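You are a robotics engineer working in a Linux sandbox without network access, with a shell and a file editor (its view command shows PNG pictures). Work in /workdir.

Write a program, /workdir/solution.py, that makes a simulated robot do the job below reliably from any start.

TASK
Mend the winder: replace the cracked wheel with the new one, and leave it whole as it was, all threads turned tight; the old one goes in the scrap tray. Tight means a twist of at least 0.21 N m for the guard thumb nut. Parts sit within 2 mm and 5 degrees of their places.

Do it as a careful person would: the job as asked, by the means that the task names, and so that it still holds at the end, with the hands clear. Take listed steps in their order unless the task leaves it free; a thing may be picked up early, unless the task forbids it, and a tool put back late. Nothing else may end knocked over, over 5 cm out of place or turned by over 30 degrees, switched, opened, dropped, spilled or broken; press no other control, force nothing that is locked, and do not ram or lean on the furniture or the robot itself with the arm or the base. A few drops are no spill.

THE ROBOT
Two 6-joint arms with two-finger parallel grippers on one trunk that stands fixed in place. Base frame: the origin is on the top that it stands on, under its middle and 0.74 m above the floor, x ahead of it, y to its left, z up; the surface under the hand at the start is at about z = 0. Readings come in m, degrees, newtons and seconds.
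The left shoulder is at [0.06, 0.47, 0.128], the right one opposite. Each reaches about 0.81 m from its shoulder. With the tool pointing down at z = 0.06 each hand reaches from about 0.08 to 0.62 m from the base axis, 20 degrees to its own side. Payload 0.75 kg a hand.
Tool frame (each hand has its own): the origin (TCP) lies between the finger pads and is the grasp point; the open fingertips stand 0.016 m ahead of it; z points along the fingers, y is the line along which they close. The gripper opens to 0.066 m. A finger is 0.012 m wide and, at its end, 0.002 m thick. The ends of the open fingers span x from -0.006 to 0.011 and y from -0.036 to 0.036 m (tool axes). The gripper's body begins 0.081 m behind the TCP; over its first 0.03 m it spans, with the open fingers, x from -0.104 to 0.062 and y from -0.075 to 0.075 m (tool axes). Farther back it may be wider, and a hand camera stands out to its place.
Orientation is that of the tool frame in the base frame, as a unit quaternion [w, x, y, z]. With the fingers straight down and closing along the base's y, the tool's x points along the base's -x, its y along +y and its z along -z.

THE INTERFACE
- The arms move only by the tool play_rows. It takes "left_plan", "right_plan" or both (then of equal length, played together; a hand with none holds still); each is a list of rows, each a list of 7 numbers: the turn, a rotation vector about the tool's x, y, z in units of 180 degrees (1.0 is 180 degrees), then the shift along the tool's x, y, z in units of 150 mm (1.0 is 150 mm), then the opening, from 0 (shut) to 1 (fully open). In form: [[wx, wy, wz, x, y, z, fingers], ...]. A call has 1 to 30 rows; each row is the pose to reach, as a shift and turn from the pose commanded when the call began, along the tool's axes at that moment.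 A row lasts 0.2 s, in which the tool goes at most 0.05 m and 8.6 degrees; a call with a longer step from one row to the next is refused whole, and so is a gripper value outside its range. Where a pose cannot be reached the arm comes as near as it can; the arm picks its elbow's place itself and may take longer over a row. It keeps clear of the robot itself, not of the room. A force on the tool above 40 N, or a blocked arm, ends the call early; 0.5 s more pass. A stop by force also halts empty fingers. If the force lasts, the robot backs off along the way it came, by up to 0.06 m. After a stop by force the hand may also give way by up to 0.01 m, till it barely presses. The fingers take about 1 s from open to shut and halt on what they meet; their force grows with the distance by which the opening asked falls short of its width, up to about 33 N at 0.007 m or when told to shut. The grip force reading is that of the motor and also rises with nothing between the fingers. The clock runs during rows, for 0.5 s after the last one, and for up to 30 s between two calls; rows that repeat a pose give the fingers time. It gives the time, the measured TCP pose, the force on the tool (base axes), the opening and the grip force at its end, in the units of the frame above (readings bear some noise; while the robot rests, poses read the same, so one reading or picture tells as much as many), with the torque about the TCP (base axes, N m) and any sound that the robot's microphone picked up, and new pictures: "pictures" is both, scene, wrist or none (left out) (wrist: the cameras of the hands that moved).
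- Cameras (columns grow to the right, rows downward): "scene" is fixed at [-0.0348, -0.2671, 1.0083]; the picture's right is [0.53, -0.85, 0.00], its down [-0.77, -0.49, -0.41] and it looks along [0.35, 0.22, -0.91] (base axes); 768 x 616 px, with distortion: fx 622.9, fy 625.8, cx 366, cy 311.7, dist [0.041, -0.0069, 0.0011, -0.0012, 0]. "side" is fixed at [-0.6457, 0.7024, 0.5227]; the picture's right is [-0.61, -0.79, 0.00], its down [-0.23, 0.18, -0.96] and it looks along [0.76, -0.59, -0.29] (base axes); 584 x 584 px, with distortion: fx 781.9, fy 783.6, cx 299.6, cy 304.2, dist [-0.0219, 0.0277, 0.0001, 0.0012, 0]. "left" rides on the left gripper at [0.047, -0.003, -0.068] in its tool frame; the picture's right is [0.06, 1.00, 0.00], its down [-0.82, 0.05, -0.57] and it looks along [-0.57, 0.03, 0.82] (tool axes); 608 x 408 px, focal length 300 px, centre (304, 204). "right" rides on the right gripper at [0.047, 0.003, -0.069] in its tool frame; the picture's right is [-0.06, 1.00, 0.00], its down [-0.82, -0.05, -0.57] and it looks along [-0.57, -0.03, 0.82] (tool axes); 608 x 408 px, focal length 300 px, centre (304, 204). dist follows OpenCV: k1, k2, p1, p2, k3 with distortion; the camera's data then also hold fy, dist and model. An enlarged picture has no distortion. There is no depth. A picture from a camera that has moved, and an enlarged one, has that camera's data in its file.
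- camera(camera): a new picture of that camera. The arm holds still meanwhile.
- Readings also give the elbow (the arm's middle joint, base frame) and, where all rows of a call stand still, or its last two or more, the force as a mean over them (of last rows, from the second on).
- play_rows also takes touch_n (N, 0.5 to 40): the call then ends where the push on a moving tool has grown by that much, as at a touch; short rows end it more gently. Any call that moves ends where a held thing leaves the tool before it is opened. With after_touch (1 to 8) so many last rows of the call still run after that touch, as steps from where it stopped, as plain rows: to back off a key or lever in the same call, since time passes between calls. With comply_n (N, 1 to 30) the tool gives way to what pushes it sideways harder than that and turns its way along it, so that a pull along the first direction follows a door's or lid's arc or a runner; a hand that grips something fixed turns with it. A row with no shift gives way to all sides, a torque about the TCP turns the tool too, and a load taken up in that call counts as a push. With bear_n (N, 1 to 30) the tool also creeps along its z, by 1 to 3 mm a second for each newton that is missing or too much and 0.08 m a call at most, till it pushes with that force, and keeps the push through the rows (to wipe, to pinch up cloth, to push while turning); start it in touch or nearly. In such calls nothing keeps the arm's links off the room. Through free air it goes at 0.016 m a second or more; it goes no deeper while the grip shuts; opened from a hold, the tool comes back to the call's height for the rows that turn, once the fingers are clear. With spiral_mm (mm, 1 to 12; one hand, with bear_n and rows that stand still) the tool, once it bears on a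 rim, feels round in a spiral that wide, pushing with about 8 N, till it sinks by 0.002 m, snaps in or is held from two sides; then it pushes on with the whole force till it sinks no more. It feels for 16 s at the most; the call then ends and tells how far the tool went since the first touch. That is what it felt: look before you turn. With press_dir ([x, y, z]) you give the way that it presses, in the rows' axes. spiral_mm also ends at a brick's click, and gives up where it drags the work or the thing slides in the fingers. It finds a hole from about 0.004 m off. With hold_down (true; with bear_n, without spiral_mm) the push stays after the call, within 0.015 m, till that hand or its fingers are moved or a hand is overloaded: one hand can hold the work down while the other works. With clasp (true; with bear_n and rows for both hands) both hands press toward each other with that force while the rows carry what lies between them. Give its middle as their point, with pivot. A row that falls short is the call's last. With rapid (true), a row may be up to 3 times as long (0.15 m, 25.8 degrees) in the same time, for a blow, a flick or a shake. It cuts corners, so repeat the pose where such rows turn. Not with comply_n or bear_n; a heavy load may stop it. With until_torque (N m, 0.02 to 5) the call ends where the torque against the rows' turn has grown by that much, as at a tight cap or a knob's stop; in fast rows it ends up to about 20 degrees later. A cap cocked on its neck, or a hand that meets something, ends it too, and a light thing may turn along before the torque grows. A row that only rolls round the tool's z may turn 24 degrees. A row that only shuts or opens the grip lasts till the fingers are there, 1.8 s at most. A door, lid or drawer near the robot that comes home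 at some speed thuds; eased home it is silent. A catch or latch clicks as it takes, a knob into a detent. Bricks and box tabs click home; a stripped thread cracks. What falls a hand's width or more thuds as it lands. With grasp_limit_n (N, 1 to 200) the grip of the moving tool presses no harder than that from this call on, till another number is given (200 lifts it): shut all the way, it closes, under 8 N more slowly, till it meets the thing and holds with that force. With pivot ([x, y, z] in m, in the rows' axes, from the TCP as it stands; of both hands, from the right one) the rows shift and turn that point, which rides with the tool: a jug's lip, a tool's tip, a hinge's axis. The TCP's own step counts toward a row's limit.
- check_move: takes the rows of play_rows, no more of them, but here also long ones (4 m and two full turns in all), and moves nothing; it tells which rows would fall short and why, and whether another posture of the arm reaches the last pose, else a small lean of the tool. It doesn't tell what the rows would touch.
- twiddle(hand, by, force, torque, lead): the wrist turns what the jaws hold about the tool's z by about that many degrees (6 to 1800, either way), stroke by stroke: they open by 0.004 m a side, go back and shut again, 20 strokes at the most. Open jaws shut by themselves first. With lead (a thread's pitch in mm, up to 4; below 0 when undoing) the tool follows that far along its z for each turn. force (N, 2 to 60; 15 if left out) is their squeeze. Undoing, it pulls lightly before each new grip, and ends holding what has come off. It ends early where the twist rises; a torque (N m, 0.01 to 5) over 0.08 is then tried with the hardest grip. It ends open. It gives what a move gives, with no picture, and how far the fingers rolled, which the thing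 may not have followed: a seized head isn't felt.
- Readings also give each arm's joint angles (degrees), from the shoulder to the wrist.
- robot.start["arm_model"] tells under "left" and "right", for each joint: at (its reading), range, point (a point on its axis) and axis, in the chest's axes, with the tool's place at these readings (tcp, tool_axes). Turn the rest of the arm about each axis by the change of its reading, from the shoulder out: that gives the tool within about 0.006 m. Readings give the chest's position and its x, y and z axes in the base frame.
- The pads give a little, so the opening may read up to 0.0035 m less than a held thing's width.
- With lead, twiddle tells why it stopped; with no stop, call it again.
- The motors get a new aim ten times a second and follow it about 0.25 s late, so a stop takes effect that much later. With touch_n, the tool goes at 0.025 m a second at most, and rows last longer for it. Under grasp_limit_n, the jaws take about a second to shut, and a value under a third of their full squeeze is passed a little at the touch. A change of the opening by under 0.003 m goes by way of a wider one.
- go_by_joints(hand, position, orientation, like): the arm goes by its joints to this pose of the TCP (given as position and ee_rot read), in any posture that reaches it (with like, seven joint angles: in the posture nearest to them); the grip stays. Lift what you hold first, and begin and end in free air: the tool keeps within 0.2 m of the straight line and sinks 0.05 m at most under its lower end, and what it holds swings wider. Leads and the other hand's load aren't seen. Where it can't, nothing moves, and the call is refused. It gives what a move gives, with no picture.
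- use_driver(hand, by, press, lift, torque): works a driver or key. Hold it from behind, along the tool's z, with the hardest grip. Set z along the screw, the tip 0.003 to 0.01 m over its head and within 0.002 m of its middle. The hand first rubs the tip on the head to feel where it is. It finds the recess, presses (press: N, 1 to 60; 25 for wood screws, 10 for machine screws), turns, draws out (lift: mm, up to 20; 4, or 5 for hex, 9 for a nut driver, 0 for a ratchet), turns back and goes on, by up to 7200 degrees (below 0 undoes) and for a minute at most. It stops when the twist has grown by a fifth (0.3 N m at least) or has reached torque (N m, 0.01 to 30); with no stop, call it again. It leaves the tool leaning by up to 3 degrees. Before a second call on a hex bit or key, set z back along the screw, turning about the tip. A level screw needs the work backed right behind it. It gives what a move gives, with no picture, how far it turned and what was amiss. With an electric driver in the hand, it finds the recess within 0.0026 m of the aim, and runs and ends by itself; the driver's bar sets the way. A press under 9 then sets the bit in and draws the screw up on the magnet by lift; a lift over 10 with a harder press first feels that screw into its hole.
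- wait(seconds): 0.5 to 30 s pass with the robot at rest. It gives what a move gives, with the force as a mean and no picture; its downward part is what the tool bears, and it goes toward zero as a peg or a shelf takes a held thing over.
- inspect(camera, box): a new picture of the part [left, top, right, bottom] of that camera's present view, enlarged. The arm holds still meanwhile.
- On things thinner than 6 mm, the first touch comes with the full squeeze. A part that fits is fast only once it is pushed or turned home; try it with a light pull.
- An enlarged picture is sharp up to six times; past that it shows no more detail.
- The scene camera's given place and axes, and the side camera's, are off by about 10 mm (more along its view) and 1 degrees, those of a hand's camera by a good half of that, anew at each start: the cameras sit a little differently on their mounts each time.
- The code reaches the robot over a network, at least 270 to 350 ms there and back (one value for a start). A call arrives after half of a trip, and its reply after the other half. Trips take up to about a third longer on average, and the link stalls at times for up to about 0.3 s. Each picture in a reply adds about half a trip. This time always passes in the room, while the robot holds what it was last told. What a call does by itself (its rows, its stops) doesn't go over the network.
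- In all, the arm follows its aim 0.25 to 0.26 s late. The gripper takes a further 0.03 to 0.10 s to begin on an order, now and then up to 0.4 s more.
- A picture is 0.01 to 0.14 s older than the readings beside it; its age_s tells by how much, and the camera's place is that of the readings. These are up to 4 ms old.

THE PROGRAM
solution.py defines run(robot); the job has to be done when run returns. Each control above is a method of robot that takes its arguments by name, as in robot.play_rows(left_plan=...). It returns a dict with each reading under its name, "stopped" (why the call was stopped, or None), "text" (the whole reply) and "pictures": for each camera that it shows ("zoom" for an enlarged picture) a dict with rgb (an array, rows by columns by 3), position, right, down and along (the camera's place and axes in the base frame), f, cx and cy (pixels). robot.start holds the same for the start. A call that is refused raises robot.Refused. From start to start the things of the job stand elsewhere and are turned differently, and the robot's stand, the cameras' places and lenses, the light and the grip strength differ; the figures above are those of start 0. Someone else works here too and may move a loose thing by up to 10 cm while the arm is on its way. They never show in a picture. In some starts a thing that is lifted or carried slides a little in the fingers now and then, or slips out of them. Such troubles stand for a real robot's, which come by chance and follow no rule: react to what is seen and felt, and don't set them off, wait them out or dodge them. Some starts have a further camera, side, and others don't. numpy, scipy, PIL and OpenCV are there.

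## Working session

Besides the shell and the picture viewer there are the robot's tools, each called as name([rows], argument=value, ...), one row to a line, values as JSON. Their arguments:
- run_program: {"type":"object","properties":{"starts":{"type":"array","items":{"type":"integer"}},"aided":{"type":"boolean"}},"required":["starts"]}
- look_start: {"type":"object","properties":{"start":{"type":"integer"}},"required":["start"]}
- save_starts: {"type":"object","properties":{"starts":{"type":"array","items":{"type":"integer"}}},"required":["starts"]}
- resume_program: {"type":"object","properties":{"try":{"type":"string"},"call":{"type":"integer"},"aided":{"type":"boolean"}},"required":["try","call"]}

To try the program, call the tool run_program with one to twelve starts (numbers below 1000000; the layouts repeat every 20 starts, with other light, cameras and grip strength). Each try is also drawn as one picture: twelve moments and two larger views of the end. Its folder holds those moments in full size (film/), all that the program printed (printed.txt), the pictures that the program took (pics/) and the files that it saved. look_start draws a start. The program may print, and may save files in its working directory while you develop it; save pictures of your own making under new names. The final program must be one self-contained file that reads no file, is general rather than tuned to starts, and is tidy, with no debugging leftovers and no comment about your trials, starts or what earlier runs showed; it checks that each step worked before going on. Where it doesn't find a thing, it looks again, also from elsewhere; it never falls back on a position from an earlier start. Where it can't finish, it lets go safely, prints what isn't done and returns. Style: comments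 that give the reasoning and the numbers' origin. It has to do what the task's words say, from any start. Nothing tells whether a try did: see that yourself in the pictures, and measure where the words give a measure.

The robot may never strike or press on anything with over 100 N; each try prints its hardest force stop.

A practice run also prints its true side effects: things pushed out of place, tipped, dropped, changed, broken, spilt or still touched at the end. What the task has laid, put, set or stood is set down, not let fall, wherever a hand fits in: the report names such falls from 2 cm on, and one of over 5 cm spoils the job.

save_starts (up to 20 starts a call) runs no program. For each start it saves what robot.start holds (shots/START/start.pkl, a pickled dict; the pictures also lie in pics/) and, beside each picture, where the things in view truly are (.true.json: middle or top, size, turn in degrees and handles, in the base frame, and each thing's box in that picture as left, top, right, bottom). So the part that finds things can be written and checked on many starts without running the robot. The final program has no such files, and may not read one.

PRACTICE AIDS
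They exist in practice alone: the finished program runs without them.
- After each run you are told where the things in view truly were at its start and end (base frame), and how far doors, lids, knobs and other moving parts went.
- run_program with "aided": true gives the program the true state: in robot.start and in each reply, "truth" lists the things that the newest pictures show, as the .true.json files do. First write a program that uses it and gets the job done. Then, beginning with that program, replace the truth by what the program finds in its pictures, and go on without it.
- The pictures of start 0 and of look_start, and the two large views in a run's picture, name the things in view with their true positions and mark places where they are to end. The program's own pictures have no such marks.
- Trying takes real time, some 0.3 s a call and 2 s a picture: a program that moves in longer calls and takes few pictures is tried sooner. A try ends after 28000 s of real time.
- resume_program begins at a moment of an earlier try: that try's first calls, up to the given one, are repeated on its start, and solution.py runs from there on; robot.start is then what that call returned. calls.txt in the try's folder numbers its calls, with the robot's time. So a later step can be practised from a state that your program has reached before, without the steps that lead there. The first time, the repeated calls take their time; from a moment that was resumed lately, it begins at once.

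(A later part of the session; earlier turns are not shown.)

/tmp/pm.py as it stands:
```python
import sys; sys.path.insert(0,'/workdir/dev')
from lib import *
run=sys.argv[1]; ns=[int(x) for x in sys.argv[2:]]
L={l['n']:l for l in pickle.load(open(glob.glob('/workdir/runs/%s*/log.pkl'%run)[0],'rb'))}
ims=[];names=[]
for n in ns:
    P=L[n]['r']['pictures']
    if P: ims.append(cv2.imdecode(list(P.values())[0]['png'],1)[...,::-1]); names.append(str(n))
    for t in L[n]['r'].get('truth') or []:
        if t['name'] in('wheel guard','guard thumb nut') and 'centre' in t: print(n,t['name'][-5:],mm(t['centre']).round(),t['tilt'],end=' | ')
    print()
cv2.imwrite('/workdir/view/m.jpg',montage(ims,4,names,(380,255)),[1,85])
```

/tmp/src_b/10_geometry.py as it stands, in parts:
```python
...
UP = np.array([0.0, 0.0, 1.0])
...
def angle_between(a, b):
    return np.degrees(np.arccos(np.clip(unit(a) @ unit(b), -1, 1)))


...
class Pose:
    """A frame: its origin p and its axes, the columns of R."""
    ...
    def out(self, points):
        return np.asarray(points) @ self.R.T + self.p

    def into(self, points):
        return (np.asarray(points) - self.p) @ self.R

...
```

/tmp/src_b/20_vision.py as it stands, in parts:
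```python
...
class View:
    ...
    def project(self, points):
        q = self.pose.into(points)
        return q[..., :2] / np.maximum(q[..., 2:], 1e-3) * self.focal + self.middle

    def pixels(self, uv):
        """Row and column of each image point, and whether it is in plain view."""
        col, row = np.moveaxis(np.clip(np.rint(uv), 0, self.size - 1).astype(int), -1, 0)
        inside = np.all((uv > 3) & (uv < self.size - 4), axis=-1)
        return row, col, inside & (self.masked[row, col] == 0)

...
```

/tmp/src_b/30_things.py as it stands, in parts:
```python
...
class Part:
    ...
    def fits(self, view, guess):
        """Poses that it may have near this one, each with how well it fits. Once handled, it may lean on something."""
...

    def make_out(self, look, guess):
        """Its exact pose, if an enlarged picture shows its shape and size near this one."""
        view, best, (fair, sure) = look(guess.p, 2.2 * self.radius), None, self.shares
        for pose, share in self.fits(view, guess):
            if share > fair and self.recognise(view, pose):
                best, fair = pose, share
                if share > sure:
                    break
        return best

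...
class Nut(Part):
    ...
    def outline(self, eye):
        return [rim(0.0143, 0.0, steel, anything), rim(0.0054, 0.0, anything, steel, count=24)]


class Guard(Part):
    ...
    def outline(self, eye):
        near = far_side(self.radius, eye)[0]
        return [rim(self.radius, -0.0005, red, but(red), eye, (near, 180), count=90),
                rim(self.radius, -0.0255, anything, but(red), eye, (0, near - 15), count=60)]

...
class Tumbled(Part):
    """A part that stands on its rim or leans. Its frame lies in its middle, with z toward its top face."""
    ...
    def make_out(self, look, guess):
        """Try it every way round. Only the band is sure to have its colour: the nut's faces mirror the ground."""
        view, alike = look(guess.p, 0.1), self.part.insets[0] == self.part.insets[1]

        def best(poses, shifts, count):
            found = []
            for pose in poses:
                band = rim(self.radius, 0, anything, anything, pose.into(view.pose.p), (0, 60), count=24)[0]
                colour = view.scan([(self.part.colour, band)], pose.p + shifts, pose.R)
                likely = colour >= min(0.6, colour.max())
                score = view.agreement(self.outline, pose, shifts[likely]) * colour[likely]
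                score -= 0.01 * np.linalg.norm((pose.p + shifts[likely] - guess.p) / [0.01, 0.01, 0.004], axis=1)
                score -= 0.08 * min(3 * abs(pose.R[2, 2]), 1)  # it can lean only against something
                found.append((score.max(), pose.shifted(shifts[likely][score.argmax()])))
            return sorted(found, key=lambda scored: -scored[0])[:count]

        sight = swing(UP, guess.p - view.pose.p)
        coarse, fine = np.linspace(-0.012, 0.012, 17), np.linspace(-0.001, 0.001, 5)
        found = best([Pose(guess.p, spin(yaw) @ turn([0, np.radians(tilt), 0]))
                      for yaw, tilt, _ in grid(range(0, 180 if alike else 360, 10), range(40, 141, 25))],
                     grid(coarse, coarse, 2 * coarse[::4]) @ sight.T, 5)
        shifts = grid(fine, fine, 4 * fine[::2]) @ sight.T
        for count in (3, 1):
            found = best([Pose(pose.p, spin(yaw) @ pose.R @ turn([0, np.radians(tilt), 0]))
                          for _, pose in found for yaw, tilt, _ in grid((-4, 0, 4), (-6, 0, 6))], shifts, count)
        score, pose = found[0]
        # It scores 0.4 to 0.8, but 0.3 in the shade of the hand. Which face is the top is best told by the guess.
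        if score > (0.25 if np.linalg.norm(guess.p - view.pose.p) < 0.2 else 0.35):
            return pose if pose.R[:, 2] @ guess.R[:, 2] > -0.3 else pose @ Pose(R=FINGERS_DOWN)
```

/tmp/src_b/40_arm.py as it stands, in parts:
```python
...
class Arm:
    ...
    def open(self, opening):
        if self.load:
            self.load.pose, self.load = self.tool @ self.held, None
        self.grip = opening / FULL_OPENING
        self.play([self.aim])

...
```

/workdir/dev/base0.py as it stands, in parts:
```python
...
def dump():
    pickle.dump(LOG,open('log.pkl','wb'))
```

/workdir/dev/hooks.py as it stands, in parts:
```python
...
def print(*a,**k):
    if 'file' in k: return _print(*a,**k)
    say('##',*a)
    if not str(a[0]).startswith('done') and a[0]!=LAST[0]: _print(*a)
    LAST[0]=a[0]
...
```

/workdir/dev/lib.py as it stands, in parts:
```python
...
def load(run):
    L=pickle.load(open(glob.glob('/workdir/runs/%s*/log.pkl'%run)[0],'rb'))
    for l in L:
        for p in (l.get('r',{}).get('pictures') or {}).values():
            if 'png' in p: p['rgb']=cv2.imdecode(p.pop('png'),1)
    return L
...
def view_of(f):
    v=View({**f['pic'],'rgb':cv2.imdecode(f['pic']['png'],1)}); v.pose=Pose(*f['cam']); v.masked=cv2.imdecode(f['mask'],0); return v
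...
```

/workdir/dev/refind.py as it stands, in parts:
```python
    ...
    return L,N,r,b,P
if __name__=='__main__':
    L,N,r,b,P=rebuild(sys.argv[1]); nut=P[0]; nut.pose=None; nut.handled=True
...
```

run_program(starts=[264,265,266,267,268,269,270,271,275,276,277,278], aided=true)

```text
start 264: the program ran to its end; ended at 723 s after 495 calls; force stops 0; side effects: none; picture: runs/037_start264/film.png
truly, at the start (base frame, m): new wheel middle [0.169, 0.259, 0.007], turned -157.0 degrees; wheel guard middle [0.145, -0.02, 0.059], turned -90.0 degrees; guard thumb nut middle [0.145, -0.02, 0.079], turned -90.0 degrees; scrap tray top [0.125, -0.26, 0.004], turned -90.0 degrees; leaflet middle [0.369, 0.083, 0.133], turned -78.0 degrees; scrap tray middle [0.125, -0.26, 0.013], turned -90.0 degrees; calculator middle [0.415, 0.52, 0.01], turned -100.0 degrees
truly, at the end (base frame, m): new wheel middle [0.169, 0.259, 0.007], turned -157.0 degrees; wheel guard middle [0.145, -0.02, 0.059], turned -88.0 degrees; guard thumb nut middle [0.145, -0.02, 0.079], turned -5.0 degrees; scrap tray top [0.125, -0.26, 0.004], turned -90.0 degrees; flask cup middle [0.465, -0.56, 0.232], turned -90.0 degrees; vacuum flask middle [0.465, -0.56, 0.127], turned -90.0 degrees; calculator middle [0.415, 0.52, 0.01], turned -100.0 degrees; scrap tray middle [0.125, -0.26, 0.013], turned -90.0 degrees; leaflet middle [0.369, 0.083, 0.133], turned -78.0 degrees
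fell [23 -5 80] t0 ok 97 +46
fell [  63 -109    8] t180 U t90 t0 ok 143 +161
fell [122 -74   8] t0 ok 304 +36
the nut bears 0.38 N m
fell [  7 -24  80] t0 340 +151
real s 872

start 265: the program ran to its end; ended at 973 s after 694 calls; force stops 0; side effects: none; picture: runs/037_start265/film.png
truly, at the start (base frame, m): new wheel middle [0.158, 0.1, 0.007], turned 173.0 degrees; wheel guard middle [0.295, 0.03, 0.059], turned -90.0 degrees; guard thumb nut middle [0.295, 0.03, 0.079], turned -90.0 degrees; scrap tray top [0.275, -0.21, 0.004], turned -90.0 degrees; scrap tray middle [0.275, -0.21, 0.013], turned -90.0 degrees; leaflet middle [0.513, -0.011, 0.133], turned -76.0 degrees
truly, at the end (base frame, m): new wheel middle [0.158, 0.1, 0.007], turned 173.0 degrees; wheel guard middle [0.295, 0.03, 0.059], turned -91.0 degrees; guard thumb nut middle [0.295, 0.03, 0.079], turned -146.0 degrees; scrap tray top [0.275, -0.21, 0.004], turned -90.0 degrees; flask cup middle [0.615, -0.51, 0.232], turned -90.0 degrees; vacuum flask middle [0.615, -0.51, 0.127], turned -90.0 degrees; scrap tray middle [0.275, -0.21, 0.013], turned -90.0 degrees
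the thumb nut slipped out of the fingers; trying again
fell [ 12 -41  61] t90 t180 U t90 t0 ok 90 +230
fell [22  4 80] t0 ok 320 +43
fell [ 69 -48  15] t90 t90 t0 ok 363 +140
the nut bears 0.34 N m
fell [ 0  0 87] t0 503 +187
real s 1130

start 266: the program did not end by itself; ended at 16379 s after 10920 calls; force stops 0; side effects: none; picture: runs/037_start266/film.png
truly, at the start (base frame, m): new wheel middle [0.317, -0.029, 0.007], turned -109.0 degrees; wheel guard middle [0.195, 0.03, 0.059], turned -90.0 degrees; guard thumb nut middle [0.195, 0.03, 0.079], turned -90.0 degrees; scrap tray top [0.175, -0.21, 0.004], turned -90.0 degrees; leaflet middle [0.475, 0.009, 0.133], turned -89.0 degrees; scrap tray middle [0.175, -0.21, 0.013], turned -90.0 degrees; flask cup middle [0.515, -0.51, 0.232], turned -90.0 degrees; vacuum flask middle [0.515, -0.51, 0.127], turned -90.0 degrees
truly, at the end (base frame, m): new wheel middle [0.317, -0.029, 0.007], turned -109.0 degrees; wheel guard middle [0.195, 0.03, 0.059], turned -90.0 degrees; guard thumb nut middle [-0.197, 0.617, 0.015], turned -52.0 degrees; scrap tray top [0.175, -0.21, 0.004], turned -90.0 degrees; flask cup middle [0.515, -0.51, 0.232], turned -90.0 degrees; vacuum flask middle [0.515, -0.51, 0.127], turned -90.0 degrees; scrap tray middle [0.175, -0.21, 0.013], turned -90.0 degrees
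there is no room for the left hand; trying again
there is no room for the right hand; trying again
there is no room for the left hand; trying again
there is no room for the right hand; trying again
there is no room for the left hand; trying again
there is no room for the right hand; trying again
there is no room for the left hand; trying again
there is no room for the right hand; trying again
there is no room for the left hand; trying again
there is no room for the right hand; trying again
there is no room for the left hand; trying again
fell [-392  587   15] t90 FAILED 102
stopped, as the thumb nut doesn't get to its place. Not done: drops

start 267: the program ran to its end; ended at 2966 s after 1988 calls; force stops 0; side effects: bw scrap was pushed out of place; picture: runs/037_start267/film.png
truly, at the start (base frame, m): new wheel middle [0.226, 0.306, 0.007], turned -112.0 degrees; wheel guard middle [0.145, 0.08, 0.059], turned -90.0 degrees; guard thumb nut middle [0.145, 0.08, 0.079], turned -90.0 degrees; scrap tray top [0.125, -0.16, 0.004], turned -90.0 degrees; flask cup middle [0.465, -0.46, 0.232], turned -90.0 degrees; vacuum flask middle [0.465, -0.46, 0.127], turned -90.0 degrees; leaflet middle [0.372, 0.101, 0.133], turned -90.0 degrees
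truly, at the end (base frame, m): new wheel middle [0.226, 0.306, 0.007], turned -112.0 degrees; wheel guard middle [0.145, 0.08, 0.059], turned -90.0 degrees; guard thumb nut middle [-0.024, -0.28, 0.015], turned -112.0 degrees; scrap tray top [0.211, -0.052, 0.007], turned -177.0 degrees; flask cup middle [0.465, -0.46, 0.232], turned -90.0 degrees; vacuum flask middle [0.465, -0.46, 0.127], turned -90.0 degrees; calculator middle [0.415, 0.62, 0.01], turned -100.0 degrees; leaflet middle [0.375, 0.102, 0.133], turned -90.0 degrees
fell [-15 -14  80] t0 ok 92 +43
the thumb nut slipped out of the fingers; trying again
fell [   3 -157    8] t180 U t90 t0 ok 135 +350
there is no room for the left hand; trying again
the left arm fell short; trying again
there is no room for the right hand; trying again
there is no room for the left hand; trying again
there is no room for the right hand; trying again
the left arm fell short; trying again
there is no room for the right hand; trying again
there is no room for the left hand; trying again
the left arm fell short; trying again
there is no room for the left hand; trying again
fell [-169 -360   15] t90 FAILED 485
stopped, as the thumb nut doesn't get to its place. Not done: drops
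real s 4248

start 268: the program ran to its end; ended at 1519 s after 1071 calls; force stops 0; side effects: none; picture: runs/037_start268/film.png
truly, at the start (base frame, m): new wheel middle [0.171, 0.244, 0.007], turned 51.0 degrees; wheel guard middle [0.145, 0.03, 0.059], turned -90.0 degrees; guard thumb nut middle [0.145, 0.03, 0.079], turned -90.0 degrees; scrap tray top [0.125, -0.21, 0.004], turned -90.0 degrees; leaflet middle [0.374, -0.009, 0.133], turned -83.0 degrees; scrap tray middle [0.125, -0.21, 0.013], turned -90.0 degrees; calculator middle [0.415, 0.57, 0.01], turned -100.0 degrees
truly, at the end (base frame, m): new wheel middle [0.171, 0.244, 0.007], turned 51.0 degrees; wheel guard middle [0.145, 0.03, 0.059], turned -90.0 degrees; guard thumb nut middle [0.145, 0.03, 0.079], turned -122.0 degrees; scrap tray top [0.125, -0.21, 0.004], turned -90.0 degrees; flask cup middle [0.465, -0.51, 0.232], turned -90.0 degrees; vacuum flask middle [0.465, -0.51, 0.127], turned -90.0 degrees; calculator middle [0.415, 0.57, 0.01], turned -100.0 degrees; scrap tray middle [0.125, -0.21, 0.013], turned -90.0 degrees
fell [ 32 -55  54] t180 U t90 t0 ok 95 +146
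the thumb nut slipped out of the fingers; trying again
fell [112 -17  15] t90 t90 t180 U t90 ok 241 +226
fell [176 241   8] t180 U t90 t0 ok 467 +142
the left arm met something on its way; trying again
the thumb nut slipped out of the fingers; trying again
the nut bears 0.39 N m
fell [ 68 -18  15] t90 t90 t90 t180 t90 t0 609 +458
real s 1759

start 269: the program ran to its end; ended at 954 s after 657 calls; force stops 0; side effects: none; picture: runs/037_start269/film.png
truly, at the start (base frame, m): new wheel middle [0.32, 0.323, 0.007], turned -133.0 degrees; wheel guard middle [0.245, 0.08, 0.059], turned -90.0 degrees; guard thumb nut middle [0.245, 0.08, 0.079], turned -90.0 degrees; scrap tray top [0.225, -0.16, 0.004], turned -90.0 degrees; leaflet middle [0.473, 0.049, 0.133], turned -101.0 degrees; scrap tray middle [0.225, -0.16, 0.013], turned -90.0 degrees
truly, at the end (base frame, m): new wheel middle [0.32, 0.323, 0.007], turned -133.0 degrees; wheel guard middle [0.245, 0.079, 0.059], turned -98.0 degrees; guard thumb nut middle [0.245, 0.08, 0.079], turned 3.0 degrees; scrap tray top [0.225, -0.16, 0.004], turned -90.0 degrees; flask cup middle [0.565, -0.46, 0.232], turned -90.0 degrees; vacuum flask middle [0.565, -0.46, 0.127], turned -90.0 degrees; scrap tray middle [0.225, -0.16, 0.013], turned -90.0 degrees
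fell [21 15 80] t0 ok 93 +39
fell [ 15 -21  80] t0 ok 132 +42
fell [119   3   8] t0 ok 174 +35
the nut bears 0.36 N m
fell [-12  42  61] t90 t90 t180 t90 t0 209 +445
real s 1130

start 270: the program ran to its end; ended at 842 s after 620 calls; force stops 0; side effects: none; picture: runs/037_start270/film.png
truly, at the start (base frame, m): new wheel middle [0.151, -0.029, 0.007], turned 154.0 degrees; wheel guard middle [0.245, 0.03, 0.059], turned -90.0 degrees; guard thumb nut middle [0.245, 0.03, 0.079], turned -90.0 degrees; scrap tray top [0.225, -0.21, 0.004], turned -90.0 degrees; leaflet middle [0.504, -0.057, 0.133], turned -91.0 degrees; scrap tray middle [0.225, -0.21, 0.013], turned -90.0 degrees; flask cup middle [0.565, -0.51, 0.232], turned -90.0 degrees
truly, at the end (base frame, m): new wheel middle [0.151, -0.029, 0.007], turned 154.0 degrees; wheel guard middle [0.245, 0.03, 0.059], turned -90.0 degrees; guard thumb nut middle [0.245, 0.03, 0.079], turned -107.0 degrees; scrap tray top [0.225, -0.21, 0.004], turned -90.0 degrees; flask cup middle [0.565, -0.51, 0.232], turned -90.0 degrees; vacuum flask middle [0.565, -0.51, 0.127], turned -90.0 degrees; scrap tray middle [0.225, -0.21, 0.013], turned -90.0 degrees; calculator middle [0.515, 0.57, 0.01], turned -100.0 degrees
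fell [ 21 -15  80] t0 ok 97 +42
fell [108  12   8] t180 U t90 t0 ok 139 +155
fell [128  67  15] t90 t180 U t90 t0 ok 294 +201
the nut bears 0.40 N m
fell [-79 -12   8] t0 495 +121
real s 990

start 271: the program ran to its end; ended at 1782 s after 1232 calls; force stops 0; side effects: none; picture: runs/037_start271/film.png
truly, at the start (base frame, m): new wheel middle [0.234, 0.3, 0.007], turned -132.0 degrees; wheel guard middle [0.245, -0.02, 0.059], turned -90.0 degrees; guard thumb nut middle [0.245, -0.02, 0.079], turned -90.0 degrees; scrap tray top [0.225, -0.26, 0.004], turned -90.0 degrees; leaflet middle [0.512, 0.096, 0.133], turned -95.0 degrees; scrap tray middle [0.225, -0.26, 0.013], turned -90.0 degrees
truly, at the end (base frame, m): new wheel middle [0.234, 0.3, 0.007], turned -132.0 degrees; wheel guard middle [0.245, -0.021, 0.059], turned -99.0 degrees; guard thumb nut middle [0.267, 0.018, 0.061], turned 127.0 degrees; scrap tray top [0.225, -0.26, 0.004], turned -90.0 degrees; flask cup middle [0.565, -0.56, 0.232], turned -90.0 degrees; vacuum flask middle [0.565, -0.56, 0.127], turned -90.0 degrees; scrap tray middle [0.225, -0.26, 0.013], turned -90.0 degrees; calculator middle [0.515, 0.52, 0.01], turned -100.0 degrees
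there is no room for the left hand; trying again
fell [22 38 61] t42 FAILED 100
stopped, as the thumb nut can't be grasped. Not done: drops
real s 2593

start 275: the program ran to its end; ended at 1106 s after 767 calls; force stops 0; side effects: none; picture: runs/037_start275/film.png
truly, at the start (base frame, m): new wheel middle [0.15, 0.278, 0.007], turned -144.0 degrees; wheel guard middle [0.145, 0.08, 0.059], turned -90.0 degrees; guard thumb nut middle [0.145, 0.08, 0.079], turned -90.0 degrees; scrap tray top [0.125, -0.16, 0.004], turned -90.0 degrees; flask cup middle [0.465, -0.46, 0.232], turned -90.0 degrees; vacuum flask middle [0.465, -0.46, 0.127], turned -90.0 degrees; leaflet middle [0.373, 0.154, 0.133], turned -85.0 degrees; calculator middle [0.415, 0.62, 0.01], turned -100.0 degrees
truly, at the end (base frame, m): new wheel middle [0.15, 0.278, 0.007], turned -144.0 degrees; wheel guard middle [0.145, 0.08, 0.059], turned -91.0 degrees; guard thumb nut middle [0.145, 0.08, 0.079], turned 20.0 degrees; scrap tray top [0.125, -0.16, 0.004], turned -90.0 degrees; flask cup middle [0.465, -0.46, 0.232], turned -90.0 degrees; vacuum flask middle [0.465, -0.46, 0.127], turned -90.0 degrees; leaflet middle [0.373, 0.154, 0.133], turned -85.0 degrees; calculator middle [0.415, 0.62, 0.01], turned -100.0 degrees
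there is no room for the left hand; trying again
fell [-105   -3    8] t180 U t90 t0 ok 94 +220
fell [-111  120    8] t180 U t90 t0 ok 314 +268
fell [  8 -20  80] t0 ok 582 +42
the nut bears 0.34 N m
fell [115   4   8] t0 624 +140
real s 1355

start 276: the program ran to its end; ended at 694 s after 497 calls; force stops 0; side effects: none; picture: runs/037_start276/film.png
truly, at the start (base frame, m): new wheel middle [0.072, 0.254, 0.007], turned -90.0 degrees; wheel guard middle [0.145, 0.08, 0.059], turned -90.0 degrees; guard thumb nut middle [0.145, 0.08, 0.079], turned -90.0 degrees; scrap tray top [0.125, -0.16, 0.004], turned -90.0 degrees; flask cup middle [0.465, -0.46, 0.232], turned -90.0 degrees; vacuum flask middle [0.465, -0.46, 0.127], turned -90.0 degrees; calculator middle [0.415, 0.62, 0.01], turned -100.0 degrees; leaflet middle [0.376, 0.089, 0.133], turned -89.0 degrees
truly, at the end (base frame, m): new wheel middle [0.072, 0.254, 0.007], turned -90.0 degrees; wheel guard middle [0.145, 0.079, 0.059], turned -90.0 degrees; guard thumb nut middle [0.055, -0.009, 0.008], turned -171.0 degrees; cracked wheel middle [0.145, 0.08, 0.058], turned -90.0 degrees; scrap tray top [0.125, -0.16, 0.004], turned -90.0 degrees; flask cup middle [0.465, -0.46, 0.232], turned -90.0 degrees; vacuum flask middle [0.465, -0.46, 0.127], turned -90.0 degrees; calculator middle [0.415, 0.62, 0.01], turned -100.0 degrees; leaflet middle [0.377, 0.089, 0.133], turned -89.0 degrees
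the thumb nut slipped out of the fingers; trying again
fell [-5 13 87] t90 ok 101 +106
fell [ 40 -67  54] t0 ok 207 +38
fell [115 -32   8] t180 U t90 t0 ok 245 +152
there is no room for the left hand; trying again
there is no room for the right hand; trying again
there is no room for the left hand; trying again
there is no room for the right hand; trying again
there is no room for the left hand; trying again
there is no room for the right hand; trying again
there is no room for the left hand; trying again
there is no room for the right hand; trying again
there is no room for the left hand; trying again
there is no room for the right hand; trying again
fell [-90 -89   8] t180 FAILED 397
stopped, as the thumb nut doesn't get to its place. Not done: drops
real s 874

start 277: the program ran to its end; ended at 2871 s after 1948 calls; force stops 0; side effects: none; picture: runs/037_start277/film.png
truly, at the start (base frame, m): new wheel middle [0.289, 0.222, 0.007], turned -102.0 degrees; wheel guard middle [0.195, -0.02, 0.059], turned -90.0 degrees; guard thumb nut middle [0.195, -0.02, 0.079], turned -90.0 degrees; scrap tray top [0.175, -0.26, 0.004], turned -90.0 degrees; leaflet middle [0.371, -0.069, 0.133], turned -85.0 degrees; scrap tray middle [0.175, -0.26, 0.013], turned -90.0 degrees
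truly, at the end (base frame, m): new wheel middle [0.289, 0.222, 0.007], turned -102.0 degrees; wheel guard middle [0.195, -0.02, 0.059], turned -90.0 degrees; guard thumb nut middle [0.258, 0.029, 0.015], turned 97.0 degrees; scrap tray top [0.175, -0.26, 0.004], turned -90.0 degrees; flask cup middle [0.515, -0.56, 0.232], turned -90.0 degrees; vacuum flask middle [0.515, -0.56, 0.127], turned -90.0 degrees; scrap tray middle [0.175, -0.26, 0.013], turned -90.0 degrees; calculator middle [0.465, 0.52, 0.01], turned -100.0 degrees; leaflet middle [0.371, -0.069, 0.133], turned -85.0 degrees
fell [12 -4 87] t88 t180 U t90 t0 ok 98 +202
there is no room for the right hand; trying again
there is no room for the left hand; trying again
there is no room for the right hand; trying again
there is no room for the left hand; trying again
there is no room for the right hand; trying again
the right arm fell short; trying again
there is no room for the left hand; trying again
the right arm fell short; trying again
fell [63 49 15] t90 FAILED 300
stopped, as the thumb nut doesn't get to its place. Not done: drops
real s 4149

start 278: the program ran to its end; ended at 676 s after 476 calls; force stops 0; side effects: none; picture: runs/037_start278/film.png
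truly, at the start (base frame, m): new wheel middle [0.162, 0.35, 0.007], turned 40.0 degrees; wheel guard middle [0.145, 0.08, 0.059], turned -90.0 degrees; guard thumb nut middle [0.145, 0.08, 0.079], turned -90.0 degrees; scrap tray top [0.125, -0.16, 0.004], turned -90.0 degrees; flask cup middle [0.465, -0.46, 0.232], turned -90.0 degrees; vacuum flask middle [0.465, -0.46, 0.127], turned -90.0 degrees; leaflet middle [0.354, 0.205, 0.133], turned -79.0 degrees
truly, at the end (base frame, m): new wheel middle [0.162, 0.35, 0.007], turned 40.0 degrees; wheel guard middle [0.145, 0.08, 0.059], turned -112.0 degrees; guard thumb nut middle [0.145, 0.08, 0.079], turned -52.0 degrees; scrap tray top [0.125, -0.16, 0.004], turned -90.0 degrees; flask cup middle [0.465, -0.46, 0.232], turned -90.0 degrees; vacuum flask middle [0.465, -0.46, 0.127], turned -90.0 degrees; leaflet middle [0.354, 0.205, 0.133], turned -79.0 degrees; calculator middle [0.415, 0.62, 0.01], turned -100.0 degrees; scrap tray middle [0.125, -0.16, 0.013], turned -90.0 degrees
fell [-4 60 54] t0 ok 89 +38
fell [-34 -32  61] t90 t90 t0 ok 127 +153
fell [140 -97   8] t0 ok 280 +75
the nut bears 0.41 N m
fell [-96  63   8] t0 355 +117
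real s 870
```

```bash
cd /workdir; rm -rf runs/037_start266/pics runs/02[89]_* runs/030_*; python3 - <<'EOF'
import pickle,numpy as np
L=pickle.load(open('/workdir/runs/037_start267/log.pkl','rb')); last=None
for l in L:
    for t in l['r'].get('truth') or []:
        if t['name']=='scrap tray' and 'centre' in t:
            c=np.array(t['centre'])
            if last is None or np.linalg.norm(c-last[1])>0.004: print(last and last[0],'->',l['n'],c,t.get('yaw'),l.get('where'))
            last=(l['n'],c)
EOF
python3 dev/tr.py 037:267 486 900 | cut -c1-150 | grep -v "scan\|nudge" | head -40
```

```text
None -> 2 [ 0.125 -0.16   0.013] -90.0 drops>survey>go
170 -> 171 [ 0.13  -0.157  0.013] -85.0 grasp>shut_on>open
171 -> 172 [ 0.131 -0.151  0.028] -85.0 lift>rise>go
172 -> 173 [ 0.131 -0.148  0.04 ] -85.0 lift>rise>go
177 -> 178 [0.211 0.006 0.069] -144.0 put_down>travel>go
178 -> 179 [0.209 0.004 0.051] -146.0 bring>back_off>open
225 -> 248 [ 0.215 -0.007  0.048] -162.0 grasp>shut_on>open
252 -> 253 [ 0.216 -0.026  0.046] -166.0 put_down>travel>go
253 -> 254 [ 0.219 -0.03   0.047] -168.0 put_down>lower>nudge
255 -> 256 [ 0.216 -0.047  0.037] -179.0 put_down>lower>nudge
256 -> 257 [ 0.212 -0.052  0.016] -177.0 put_down>lower>nudge
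## fell [-169 -360   15] 90
520 T  thumb nut 0.53 at [ -1 -48 78] t46 y122 ERR [168 312 63] true 90 158.0
521 T  thumb nut 0.52 at [ -6 -64 57] t34 y62 ERR [164 296 42] true 90 158.0
527 T  thumb nut 0.36 at [-17 -56 69] t90 y88 ERR [152 304 54] true 90 158.0
533 T  thumb nut 0.53 at [-19 -67 39] t34 y154 ERR [150 293 24] true 90 158.0
## there is no room for the left hand; trying again
567 T  thumb nut 0.51 at [ -34 -107 1] t28 y102 ERR [135 253 -14] true 90 158.0
628 T  thumb nut 0.42 at [ 2 122 6] t90 y2 ERR [171 482 -9] true 90 158.0
## there is no room for the left hand; trying again
680 T  thumb nut 0.39 at [ 5 124 12] t90 y10 ERR [174 484 -3] true 90 158.0
## there is no room for the left hand; trying again
726 nut 0.45 [-1 128 5] t1 ERR [168 488 -17] tt 90
731 T  thumb nut 0.41 at [ 3 123 10] t90 y10 ERR [172 483 -5] true 90 158.0
## there is no room for the left hand; trying again
766 nut 0.47 [74 226 18] t0 ERR [243 586 -4] tt 90
803 nut 0.46 [22 -10 63] t0 ERR [191 350 40] tt 90
810 l lookouts>go p 105 -16 335 lag 7 10 4 F 1 -2 3 o65.9 left hand out of reach, approached
## the left arm fell short; trying again
845 nut 0.47 [75 229 19] t0 ERR [244 589 -4] tt 90
872 T  thumb nut 0.49 at [-40 -80 6] t40 y144 ERR [129 280 -9] true 90 158.0
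881 <lambd 0.84 
## there is no room for the right hand; trying again
```

```bash
cd /workdir && python3 dev/tr.py 037:271 100 500 | cut -c1-150 | grep -v "scan\|nudge" | head -30; grep -n "tumbled" runs/037_start271/trace.txt | head -12 | cut -c1-160
```

```text
## fell [22 38 61] 42
112 nut 0.46 [24 42 65] t0 ERR [2 4 -4] tt 42
135 T  thumb nut 0.69 at [ 24 106 79] t34 y120 ERR [ 2 68 18] true 42 37.0
137 T  thumb nut 0.42 at [-27 33 61] t90 y84 ERR [-49 -5 -0] true 42 37.0
143 T  thumb nut 0.41 at [-32 31 48] t59 y74 ERR [-54 -7 -13] true 42 37.0
## there is no room for the left hand; trying again
151 nut 0.45 [24 42 65] t0 ERR [2 4 -4] tt 42
173 T  thumb nut 0.52 at [34 76 25] t46 y136 ERR [ 12 38 -36] true 42 37.0
## there is no room for the left hand; trying again
203 T  thumb nut 0.69 at [ 25 103 72] t40 y138 ERR [ 3 65 12] true 42 37.0
209 T  thumb nut 0.53 at [18 91 73] t40 y76 ERR [-4 53 12] true 42 37.0
215 T  thumb nut 0.46 at [22 88 73] t28 y150 ERR [-0 50 12] true 42 37.0
229 T  thumb nut 0.47 at [ 7 96 68] t46 y14 ERR [-15 58 6] true 42 37.0
238 T  thumb nut 0.40 at [14 90 70] t40 y122 ERR [-8 52 9] true 42 37.0
251 T  thumb nut 0.42 at [21 89 73] t46 y94 ERR [-1 51 12] true 42 37.0
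259 T  thumb nut 0.44 at [25 87 68] t28 y146 ERR [ 3 49 7] true 42 37.0
272 T  thumb nut 0.40 at [19 92 60] t34 y124 ERR [-3 54 -0] true 42 37.0
280 T  thumb nut 0.43 at [27 87 59] t28 y138 ERR [ 5 49 -2] true 42 37.0
302 T  thumb nut 0.70 at [12 80 54] t46 y70 ERR [-10 42 -6] true 42 37.0
308 T  thumb nut 0.45 at [16 99 49] t34 y134 ERR [ -6 61 -12] true 42 37.0
314 T  thumb nut 0.44 at [21 98 55] t34 y44 ERR [-1 60 -6] true 42 37.0
327 T  thumb nut 0.48 at [18 90 73] t46 y90 ERR [-4 52 12] true 42 37.0
335 T  thumb nut 0.68 at [ 23 101 90] t46 y140 ERR [ 1 63 29] true 42 37.0
361 T  thumb nut 0.78 at [ 24 100 63] t46 y150 ERR [ 2 62 2] true 42 37.0
367 T  thumb nut 0.52 at [23 89 66] t34 y98 ERR [ 1 51 4] true 42 37.0
381 T  thumb nut 0.48 at [16 83 64] t40 y62 ERR [-6 45 3] true 42 37.0
389 T  thumb nut 0.44 at [21 86 66] t28 y128 ERR [-1 48 5] true 42 37.0
402 T  thumb nut 0.42 at [18 92 59] t34 y106 ERR [-4 54 -2] true 42 37.0
410 T  thumb nut 0.43 at [26 87 62] t28 y140 ERR [ 4 49 1] true 42 37.0
424 T  thumb nut 0.43 at [20 98 44] t34 y102 ERR [ -2 60 -18] true 42 37.0
128: 121    fit find_part>confirm>make_out tumbled thumb nut none at [14. 36. 62.] t0 y0 ERR [-8. -2.  1.] true 42 37.0
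129: 122    fit find_part>confirm>make_out tumbled thumb nut none at [30. 18. 62.] t0 y0 ERR [  8. -20.   1.] true 42 37.0
130: 123    fit find_part>confirm>make_out tumbled thumb nut none at [-6. 34. 62.] t0 y0 ERR [-28.  -4.   1.] true 42 37.0
131: 124    fit find_part>confirm>make_out tumbled thumb nut none at [25. 52. 62.] t0 y0 ERR [ 3. 14.  1.] true 42 37.0
145: 134    fit find_part>confirm>make_out tumbled thumb nut none at [51. 53. 15.] t0 y0 ERR [ 29.  15. -46.] true 42 37.0
146: 135    fit find_part>confirm>make_out tumbled thumb nut 0.69 at [ 24. 106.  79.] t34 y120 ERR [ 2. 68. 18.] true 42 37.0
147: 136    fit find_part>confirm>make_out tumbled thumb nut none at [ -0. 144.  15.] t0 y0 ERR [-22. 106. -46.] true 42 37.0
148: 137    fit find_part>confirm>make_out tumbled thumb nut 0.42 at [-27.  33.  61.] t90 y84 ERR [-49.  -5.  -0.] true 42 37.0
153: 143    fit see>confirm>make_out tumbled thumb nut 0.41 at [-32.  31.  48.] t59 y74 ERR [-54.  -7. -13.] true 42 37.0
180: 160    fit find_part>confirm>make_out tumbled thumb nut none at [14. 36. 62.] t0 y0 ERR [-8. -2.  1.] true 42 37.0
181: 161    fit find_part>confirm>make_out tumbled thumb nut none at [30. 18. 62.] t0 y0 ERR [  8. -20.   1.] true 42 37.0
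182: 162    fit find_part>confirm>make_out tumbled thumb nut none at [-6. 34. 62.] t0 y0 ERR [-28.  -4.   1.] true 42 37.0
```

```bash
cd /workdir && python3 /tmp/pm.py 037_start271 121 135 209 361 >/dev/null; cp view/m.jpg view/m2.jpg; python3 dev/tr.py 037:267 136 180 | cut -c1-150 | grep -v "scan\|nudge" | head; grep -E "^ *1(4[0-9]|5[0-9]|6[0-9]|7[0-3]) .*fit" runs/037_start267/trace.txt | cut -c1-150 | head -8;  python3 /tmp/pm.py 037_start267 $(python3 - <<'EOF'
import pickle
L=pickle.load(open('/workdir/runs/037_start267/log.pkl','rb'))
ns=[l['n'] for l in L if l['call']=='inspect' and 137<l['n']<176]; print(*ns[-4:])
EOF
) > /dev/null; python3 -c "
import cv2,numpy as np
cv2.imwrite('view/m.jpg',np.vstack([cv2.imread('view/m2.jpg'),cv2.imread('view/m.jpg')]),[1,85])"
```

```text
## fell [   3 -157    8] 180
147 nut 0.86 [5 -153 12] t4 ERR [2 4 -3] tt 180
153 nut 0.96 [3 -158 14] t1 ERR [0 -1 -2] tt 180
165 nut 0.97 [3 -157 14] t0 ERR [0 0 -2] tt 180
170 nut 0.92 [3 -156 14] t0 ERR [0 1 -2] tt 180
171 l shut_on>open p 4 -156 18 lag -1 0 -3 F -2 6 3 o31.2 
## the thumb nut slipped out of the fingers; trying again
 147    fit confirm>make_out>fits thumb nut share 0.86 moved [ 1.1 -0.5 -2.7] [-0.3  3.5 -0. ] at [   5.4 -152.6   12.3] tilt 3.5 ERR [ 2.4  4.4 -3.2]
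 153    fit confirm>make_out>fits thumb nut share 0.96 moved [-2.7 -5.1  1.2] [-0.2 -0.6 -0. ] at [   2.6 -157.7   13.5] tilt 0.7 ERR [-0.4 -0.7 -2. ]
 165    fit confirm>make_out>fits thumb nut share 0.97 moved [-0.   1.1  0.5] [ 0.1 -0.3  0. ] at [   2.6 -156.6   14. ] tilt 0.3 ERR [-0.4  0.4 -1.5]
 170    fit confirm>make_out>fits thumb nut share 0.92 moved [0.  0.4 0. ] [ 0.1 -0.3  0. ] at [   2.6 -156.2   14. ] tilt 0.3 ERR [-0.4  0.8 -1.5] tr
```

View /workdir/view/m.jpg

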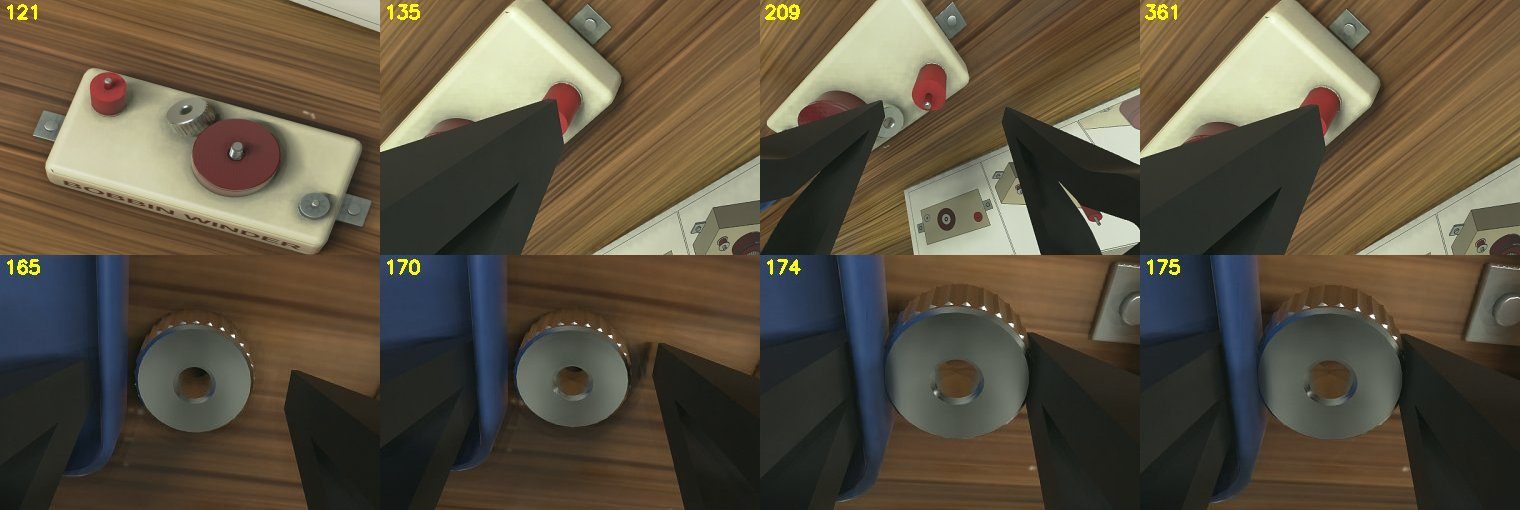

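```bash
cd /workdir && cat > dev/tum6.py <<'EOF'
from lib import *
import textwrap,sys
from multiprocessing import Pool
src=open('src/30_things.py').read(); i=src.index('    def make_out(self, look, guess):\n        """Try it every')
code=textwrap.dedent(src[i:]); code=code[:code.index('    # It scores')]+"    return score, pose\n"; exec(code); Tumbled.make_out=make_out
sh=Tumbled(Nut())
def one(f):
    v=view_of(f); s,p=sh.make_out(lambda *a:v,Pose(*f['guess']))
    pts=np.vstack([x[0] for x in sh.outline(p.into(v.pose.p))]); seen=v.pixels(v.project(p.out(pts)))[2].mean()
    return s,np.linalg.norm(p.p-f['truth'][0]),seen,angle_between(p.R[:,2],UP),p.p[2]-f['guess'][0][2]
if __name__=='__main__':
    U=[];keys=set()
    for d in sorted(glob.glob('runs/03[67]*')):
        if d.endswith('266'): continue
        try: F=list(fits(d.split('/')[-1]))
        except Exception as e: continue
        k=0
        for f in F:
            if f['kind']=='tumbled thumb nut' and f['truth']:
                key=(f['run'],tuple(np.round(f['guess'][0]/0.01)),tuple(np.round(f['cam'][0]/0.03)))
                dist=np.linalg.norm(f['guess'][0]-f['cam'][0]); near=np.linalg.norm(f['guess'][0]-f['truth'][0])<0.02
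                if key in keys or dist<0.2 and near and np.random.rand()<0.7: continue
                if not near and not f['share'] and np.random.rand()<0.75: continue
                keys.add(key); f['dist']=dist; U.append(f)
    print(len(U))
    with Pool(2) as p: R=p.map(one,U,4)
    pickle.dump([(f['run'],f['n'],f['dist'],np.linalg.norm(f['guess'][0]-f['truth'][0]),f['truth'][1],f['share'])+r for f,r in zip(U,R)],open('/tmp/tum6.pkl','wb'))
EOF
time python3 dev/tum6.py; python3 - <<'EOF'
import pickle,numpy as np
R=pickle.load(open('/tmp/tum6.pkl','rb'))
for name,lo,hi in (('scene',0.6,9),('hand far',0.2,0.6),('hand near',0,0.2)):
    S=[r for r in R if lo<=r[2]<hi]
    P=[r for r in S if r[7]<0.015+0.01*(name!='hand near') and 20<r[4]<160]; N=[r for r in S if r[7]>0.03]
    f=lambda r:'%.2f/%.1f/%.0f'%(r[6],r[8],min(r[9],180-r[9]))
    print(name,'POS',len(P),' '.join(f(r) for r in sorted(P,key=lambda r:r[6])[:14]))
    print(name,'NEG',len(N),' '.join(f(r) for r in sorted(N,key=lambda r:-r[6]) if r[6]>0.25)[:1000])
EOF
cat runs/03[3467]*/trace.txt | grep "shut_on>open" | grep -o " o [0-9.]*" | awk '{print int($2*2)/2}' | sort -n | uniq -c | awk '{printf "%s:%s ",$2,$1}'
```

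```text
358
scene POS 32 0.16/1.0/90 0.23/1.0/90 0.25/1.0/90 0.26/1.0/90 0.29/1.0/46 0.29/0.5/90 0.40/1.0/84 0.41/1.0/77 0.43/1.0/90 0.43/1.0/90 0.44/1.0/90 0.48/1.0/90 0.48/1.0/90 0.49/1.0/90
scene NEG 30 0.42/0.4/90 0.41/1.0/90 0.38/0.4/90 0.38/0.4/90 0.38/0.4/90 0.38/0.4/90 0.36/0.5/90 0.35/0.3/90 0.35/0.5/90
hand far POS 2 0.35/0.9/84 0.43/1.0/90
hand far NEG 164 0.69/0.5/46 0.56/0.6/34 0.54/0.7/40 0.42/0.5/90 0.40/0.5/90 0.40/0.6/46 0.39/0.6/84 0.39/0.4/90 0.39/1.0/28 0.39/0.7/40 0.39/0.4/90 0.39/0.7/84 0.38/1.0/52 0.38/0.5/46 0.38/1.0/90 0.38/1.0/34 0.38/0.5/53 0.37/0.7/34 0.37/0.4/84 0.37/0.5/65 0.36/0.4/90 0.36/0.8/90 0.36/1.0/90 0.35/1.0/90 0.35/0.5/28 0.35/1.0/28 0.35/0.4/34 0.34/1.0/52 0.33/0.5/90 0.33/1.0/34 0.33/1.0/65 0.33/1.0/65 0.32/0.4/28 0.32/0.4/34 0.32/0.5/90 0.32/0.4/34 0.32/0.4/34 0.32/0.4/90 0.31/0.5/28 0.31/0.6/90 0.31/1.0/90 0.30/0.5/78 0.29/1.0/71 0.29/0.5/84 0.28/0.5/46 0.28/0.6/34 0.27/1.0/90 0.27/1.0/90 0.27/0.5/28 0.27/1.0/90 0.26/1.0/90 0.26/1.0/84 0.26/0.6/34 0.25/1.0/71 0.25/0.4/90 0.25/1.0/65 0.25/1.0/90 0.25/0.4/84 0.25/1.0/84 0.25/1.0/84
hand near POS 54 0.25/1.0/90 0.31/1.0/77 0.35/1.0/71 0.44/1.0/90 0.46/1.0/90 0.46/1.0/90 0.47/1.0/90 0.47/1.0/84 0.48/1.0/90 0.48/1.0/90 0.49/1.0/90 0.49/1.0/90 0.49/1.0/90 0.49/1.0/90
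hand near NEG 75 0.69/1.0/28 0.68/1.0/34 0.65/1.0/34 0.65/1.0/40 0.62/1.0/28 0.60/1.0/46 0.55/1.0/46 0.55/1.0/40 0.54/0.8/40 0.49/1.0/40 0.49/1.0/28 0.43/1.0/40 0.43/1.0/28 0.43/1.0/34 0.43/1.0/52 0.42/1.0/40 0.39/1.0/90 0.39/1.0/40 0.38/1.0/90 0.38/1.0/28 0.38/1.0/46 0.37/1.0/40 0.37/0.7/90 0.36/1.0/46 0.36/1.0/46 0.36/1.0/28 0.35/0.7/65 0.35/1.0/28 0.35/1.0/34 0.35/1.0/34 0.35/1.0/34 0.34/1.0/28 0.34/1.0/28 0.34/1.0/90 0.34/1.0/84 0.33/1.0/90 0.33/0.9/90 0.33/1.0/90 0.33/1.0/46 0.32/1.0/40 0.32/1.0/34 0.32/0.8/40 0.32/1.0/28 0.31/1.0/90 0.31/1.0/40 0.30/1.0/34 0.30/1.0/34 0.30/1.0/90 0.30/1.0/28 0.30/1.0/59 0.30/1.0/90 0.29/1.0/40 0.29/1.0/90 0.28/1.0/40 0.28/1.0/90 0.28/1.0/84 0.28/0.7/65 0.27/1.0/65 0.26/1.0/84 0.26/1.0/84 0.26/1.0/34 0.26/1.0/34 0.26/1.0/90 0.25/1.0/28 0.25/1.0/90 0.25/1.0/28
14:1 14.5:8 26:1 27.5:31 28:341 28.5:472 29:98 30.5:2 31:2 31.5:1 36:2 36.5:26 37:5 37.5:16 38:1 54.5:3 55:8 55.5:4 56:10 56.5:22 
real	2m6.473s
user	4m3.309s
sys	0m2.453s
```

```bash
cd /workdir && ls src dev && wc -l src/*.py && cat dev/build.sh && cat dev/ed.py && diff -rq src /tmp/src_b; ls /tmp/final_a.py
```

```text
dev:
ba.py
base0.py
build.sh
calib.py
cast.py
diff.py
drop.py
drop2.py
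drop3.py
ed.py
exp1.py
exp2.py
exp3.py
exp4.py
exp5.py
exp6.py
exp7.py
exp8.py
exp9.py
exp_common.py
exp_res.py
f.sh
fing.py
fing2.py
flat2.py
flatset.py
g.sh
geo0.py
geo1.py
gout.py
he.py
held2.py
heldstats.py
hooks.py
leaf.py
leaf2.py
leaf3.py
leaf4.py
lib.py
mast.py
mont.py
moved.py
negs.py
pics.py
radial.py
refind.py
refit.py
replay.py
rimpics.py
scene0.py
show_starts.py
showfit.py
sights.py
slip.py
starts.py
t.sh
tilt.py
tilt2.py
top.py
tr.py
tum0.py
tum1.py
tum2.py
tum3.py
tum4.py
tum5.py
tum5show.py
tum6.py
tumset.pkl
tumset.py
txt.py
tyre.py
v1.py
v2.py
v3.py
v3t.py
v8.pkl
vis0.py

src:
00_head.py
10_geometry.py
20_vision.py
30_things.py
40_arm.py
50_bench.py
60_job.py
   22 src/00_head.py
  100 src/10_geometry.py
  300 src/20_vision.py
  263 src/30_things.py
  313 src/40_arm.py
  195 src/50_bench.py
  566 src/60_job.py
 1759 total
#!/bin/bash
# usage: build.sh            final program;  build.sh dev [RUN CALL]   with hooks (and replay)
cd /workdir; cat src/*.py > solution.py
if [ -n "$1" ]; then
  if [ -n "$2" ]; then echo "REPLAY=('$2',$3)" >> solution.py; else echo "REPLAY=None" >> solution.py; fi
  cat dev/hooks.py >> solution.py
fi
python3 -m py_compile solution.py
def sub(p,a,b,n=1):
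    p='/workdir/'+p; s=open(p).read(); assert a in s,(p,a); assert n==0 or s.count(a)==n,(s.count(a),a); open(p,'w').write(s.replace(a,b))
def between(p,a,b,new):
    p='/workdir/'+p; s=open(p).read(); i=s.index(a); j=s.index(b,i) if b else len(s); open(p,'w').write(s[:i]+new+s[j:])
/tmp/final_a.py
```

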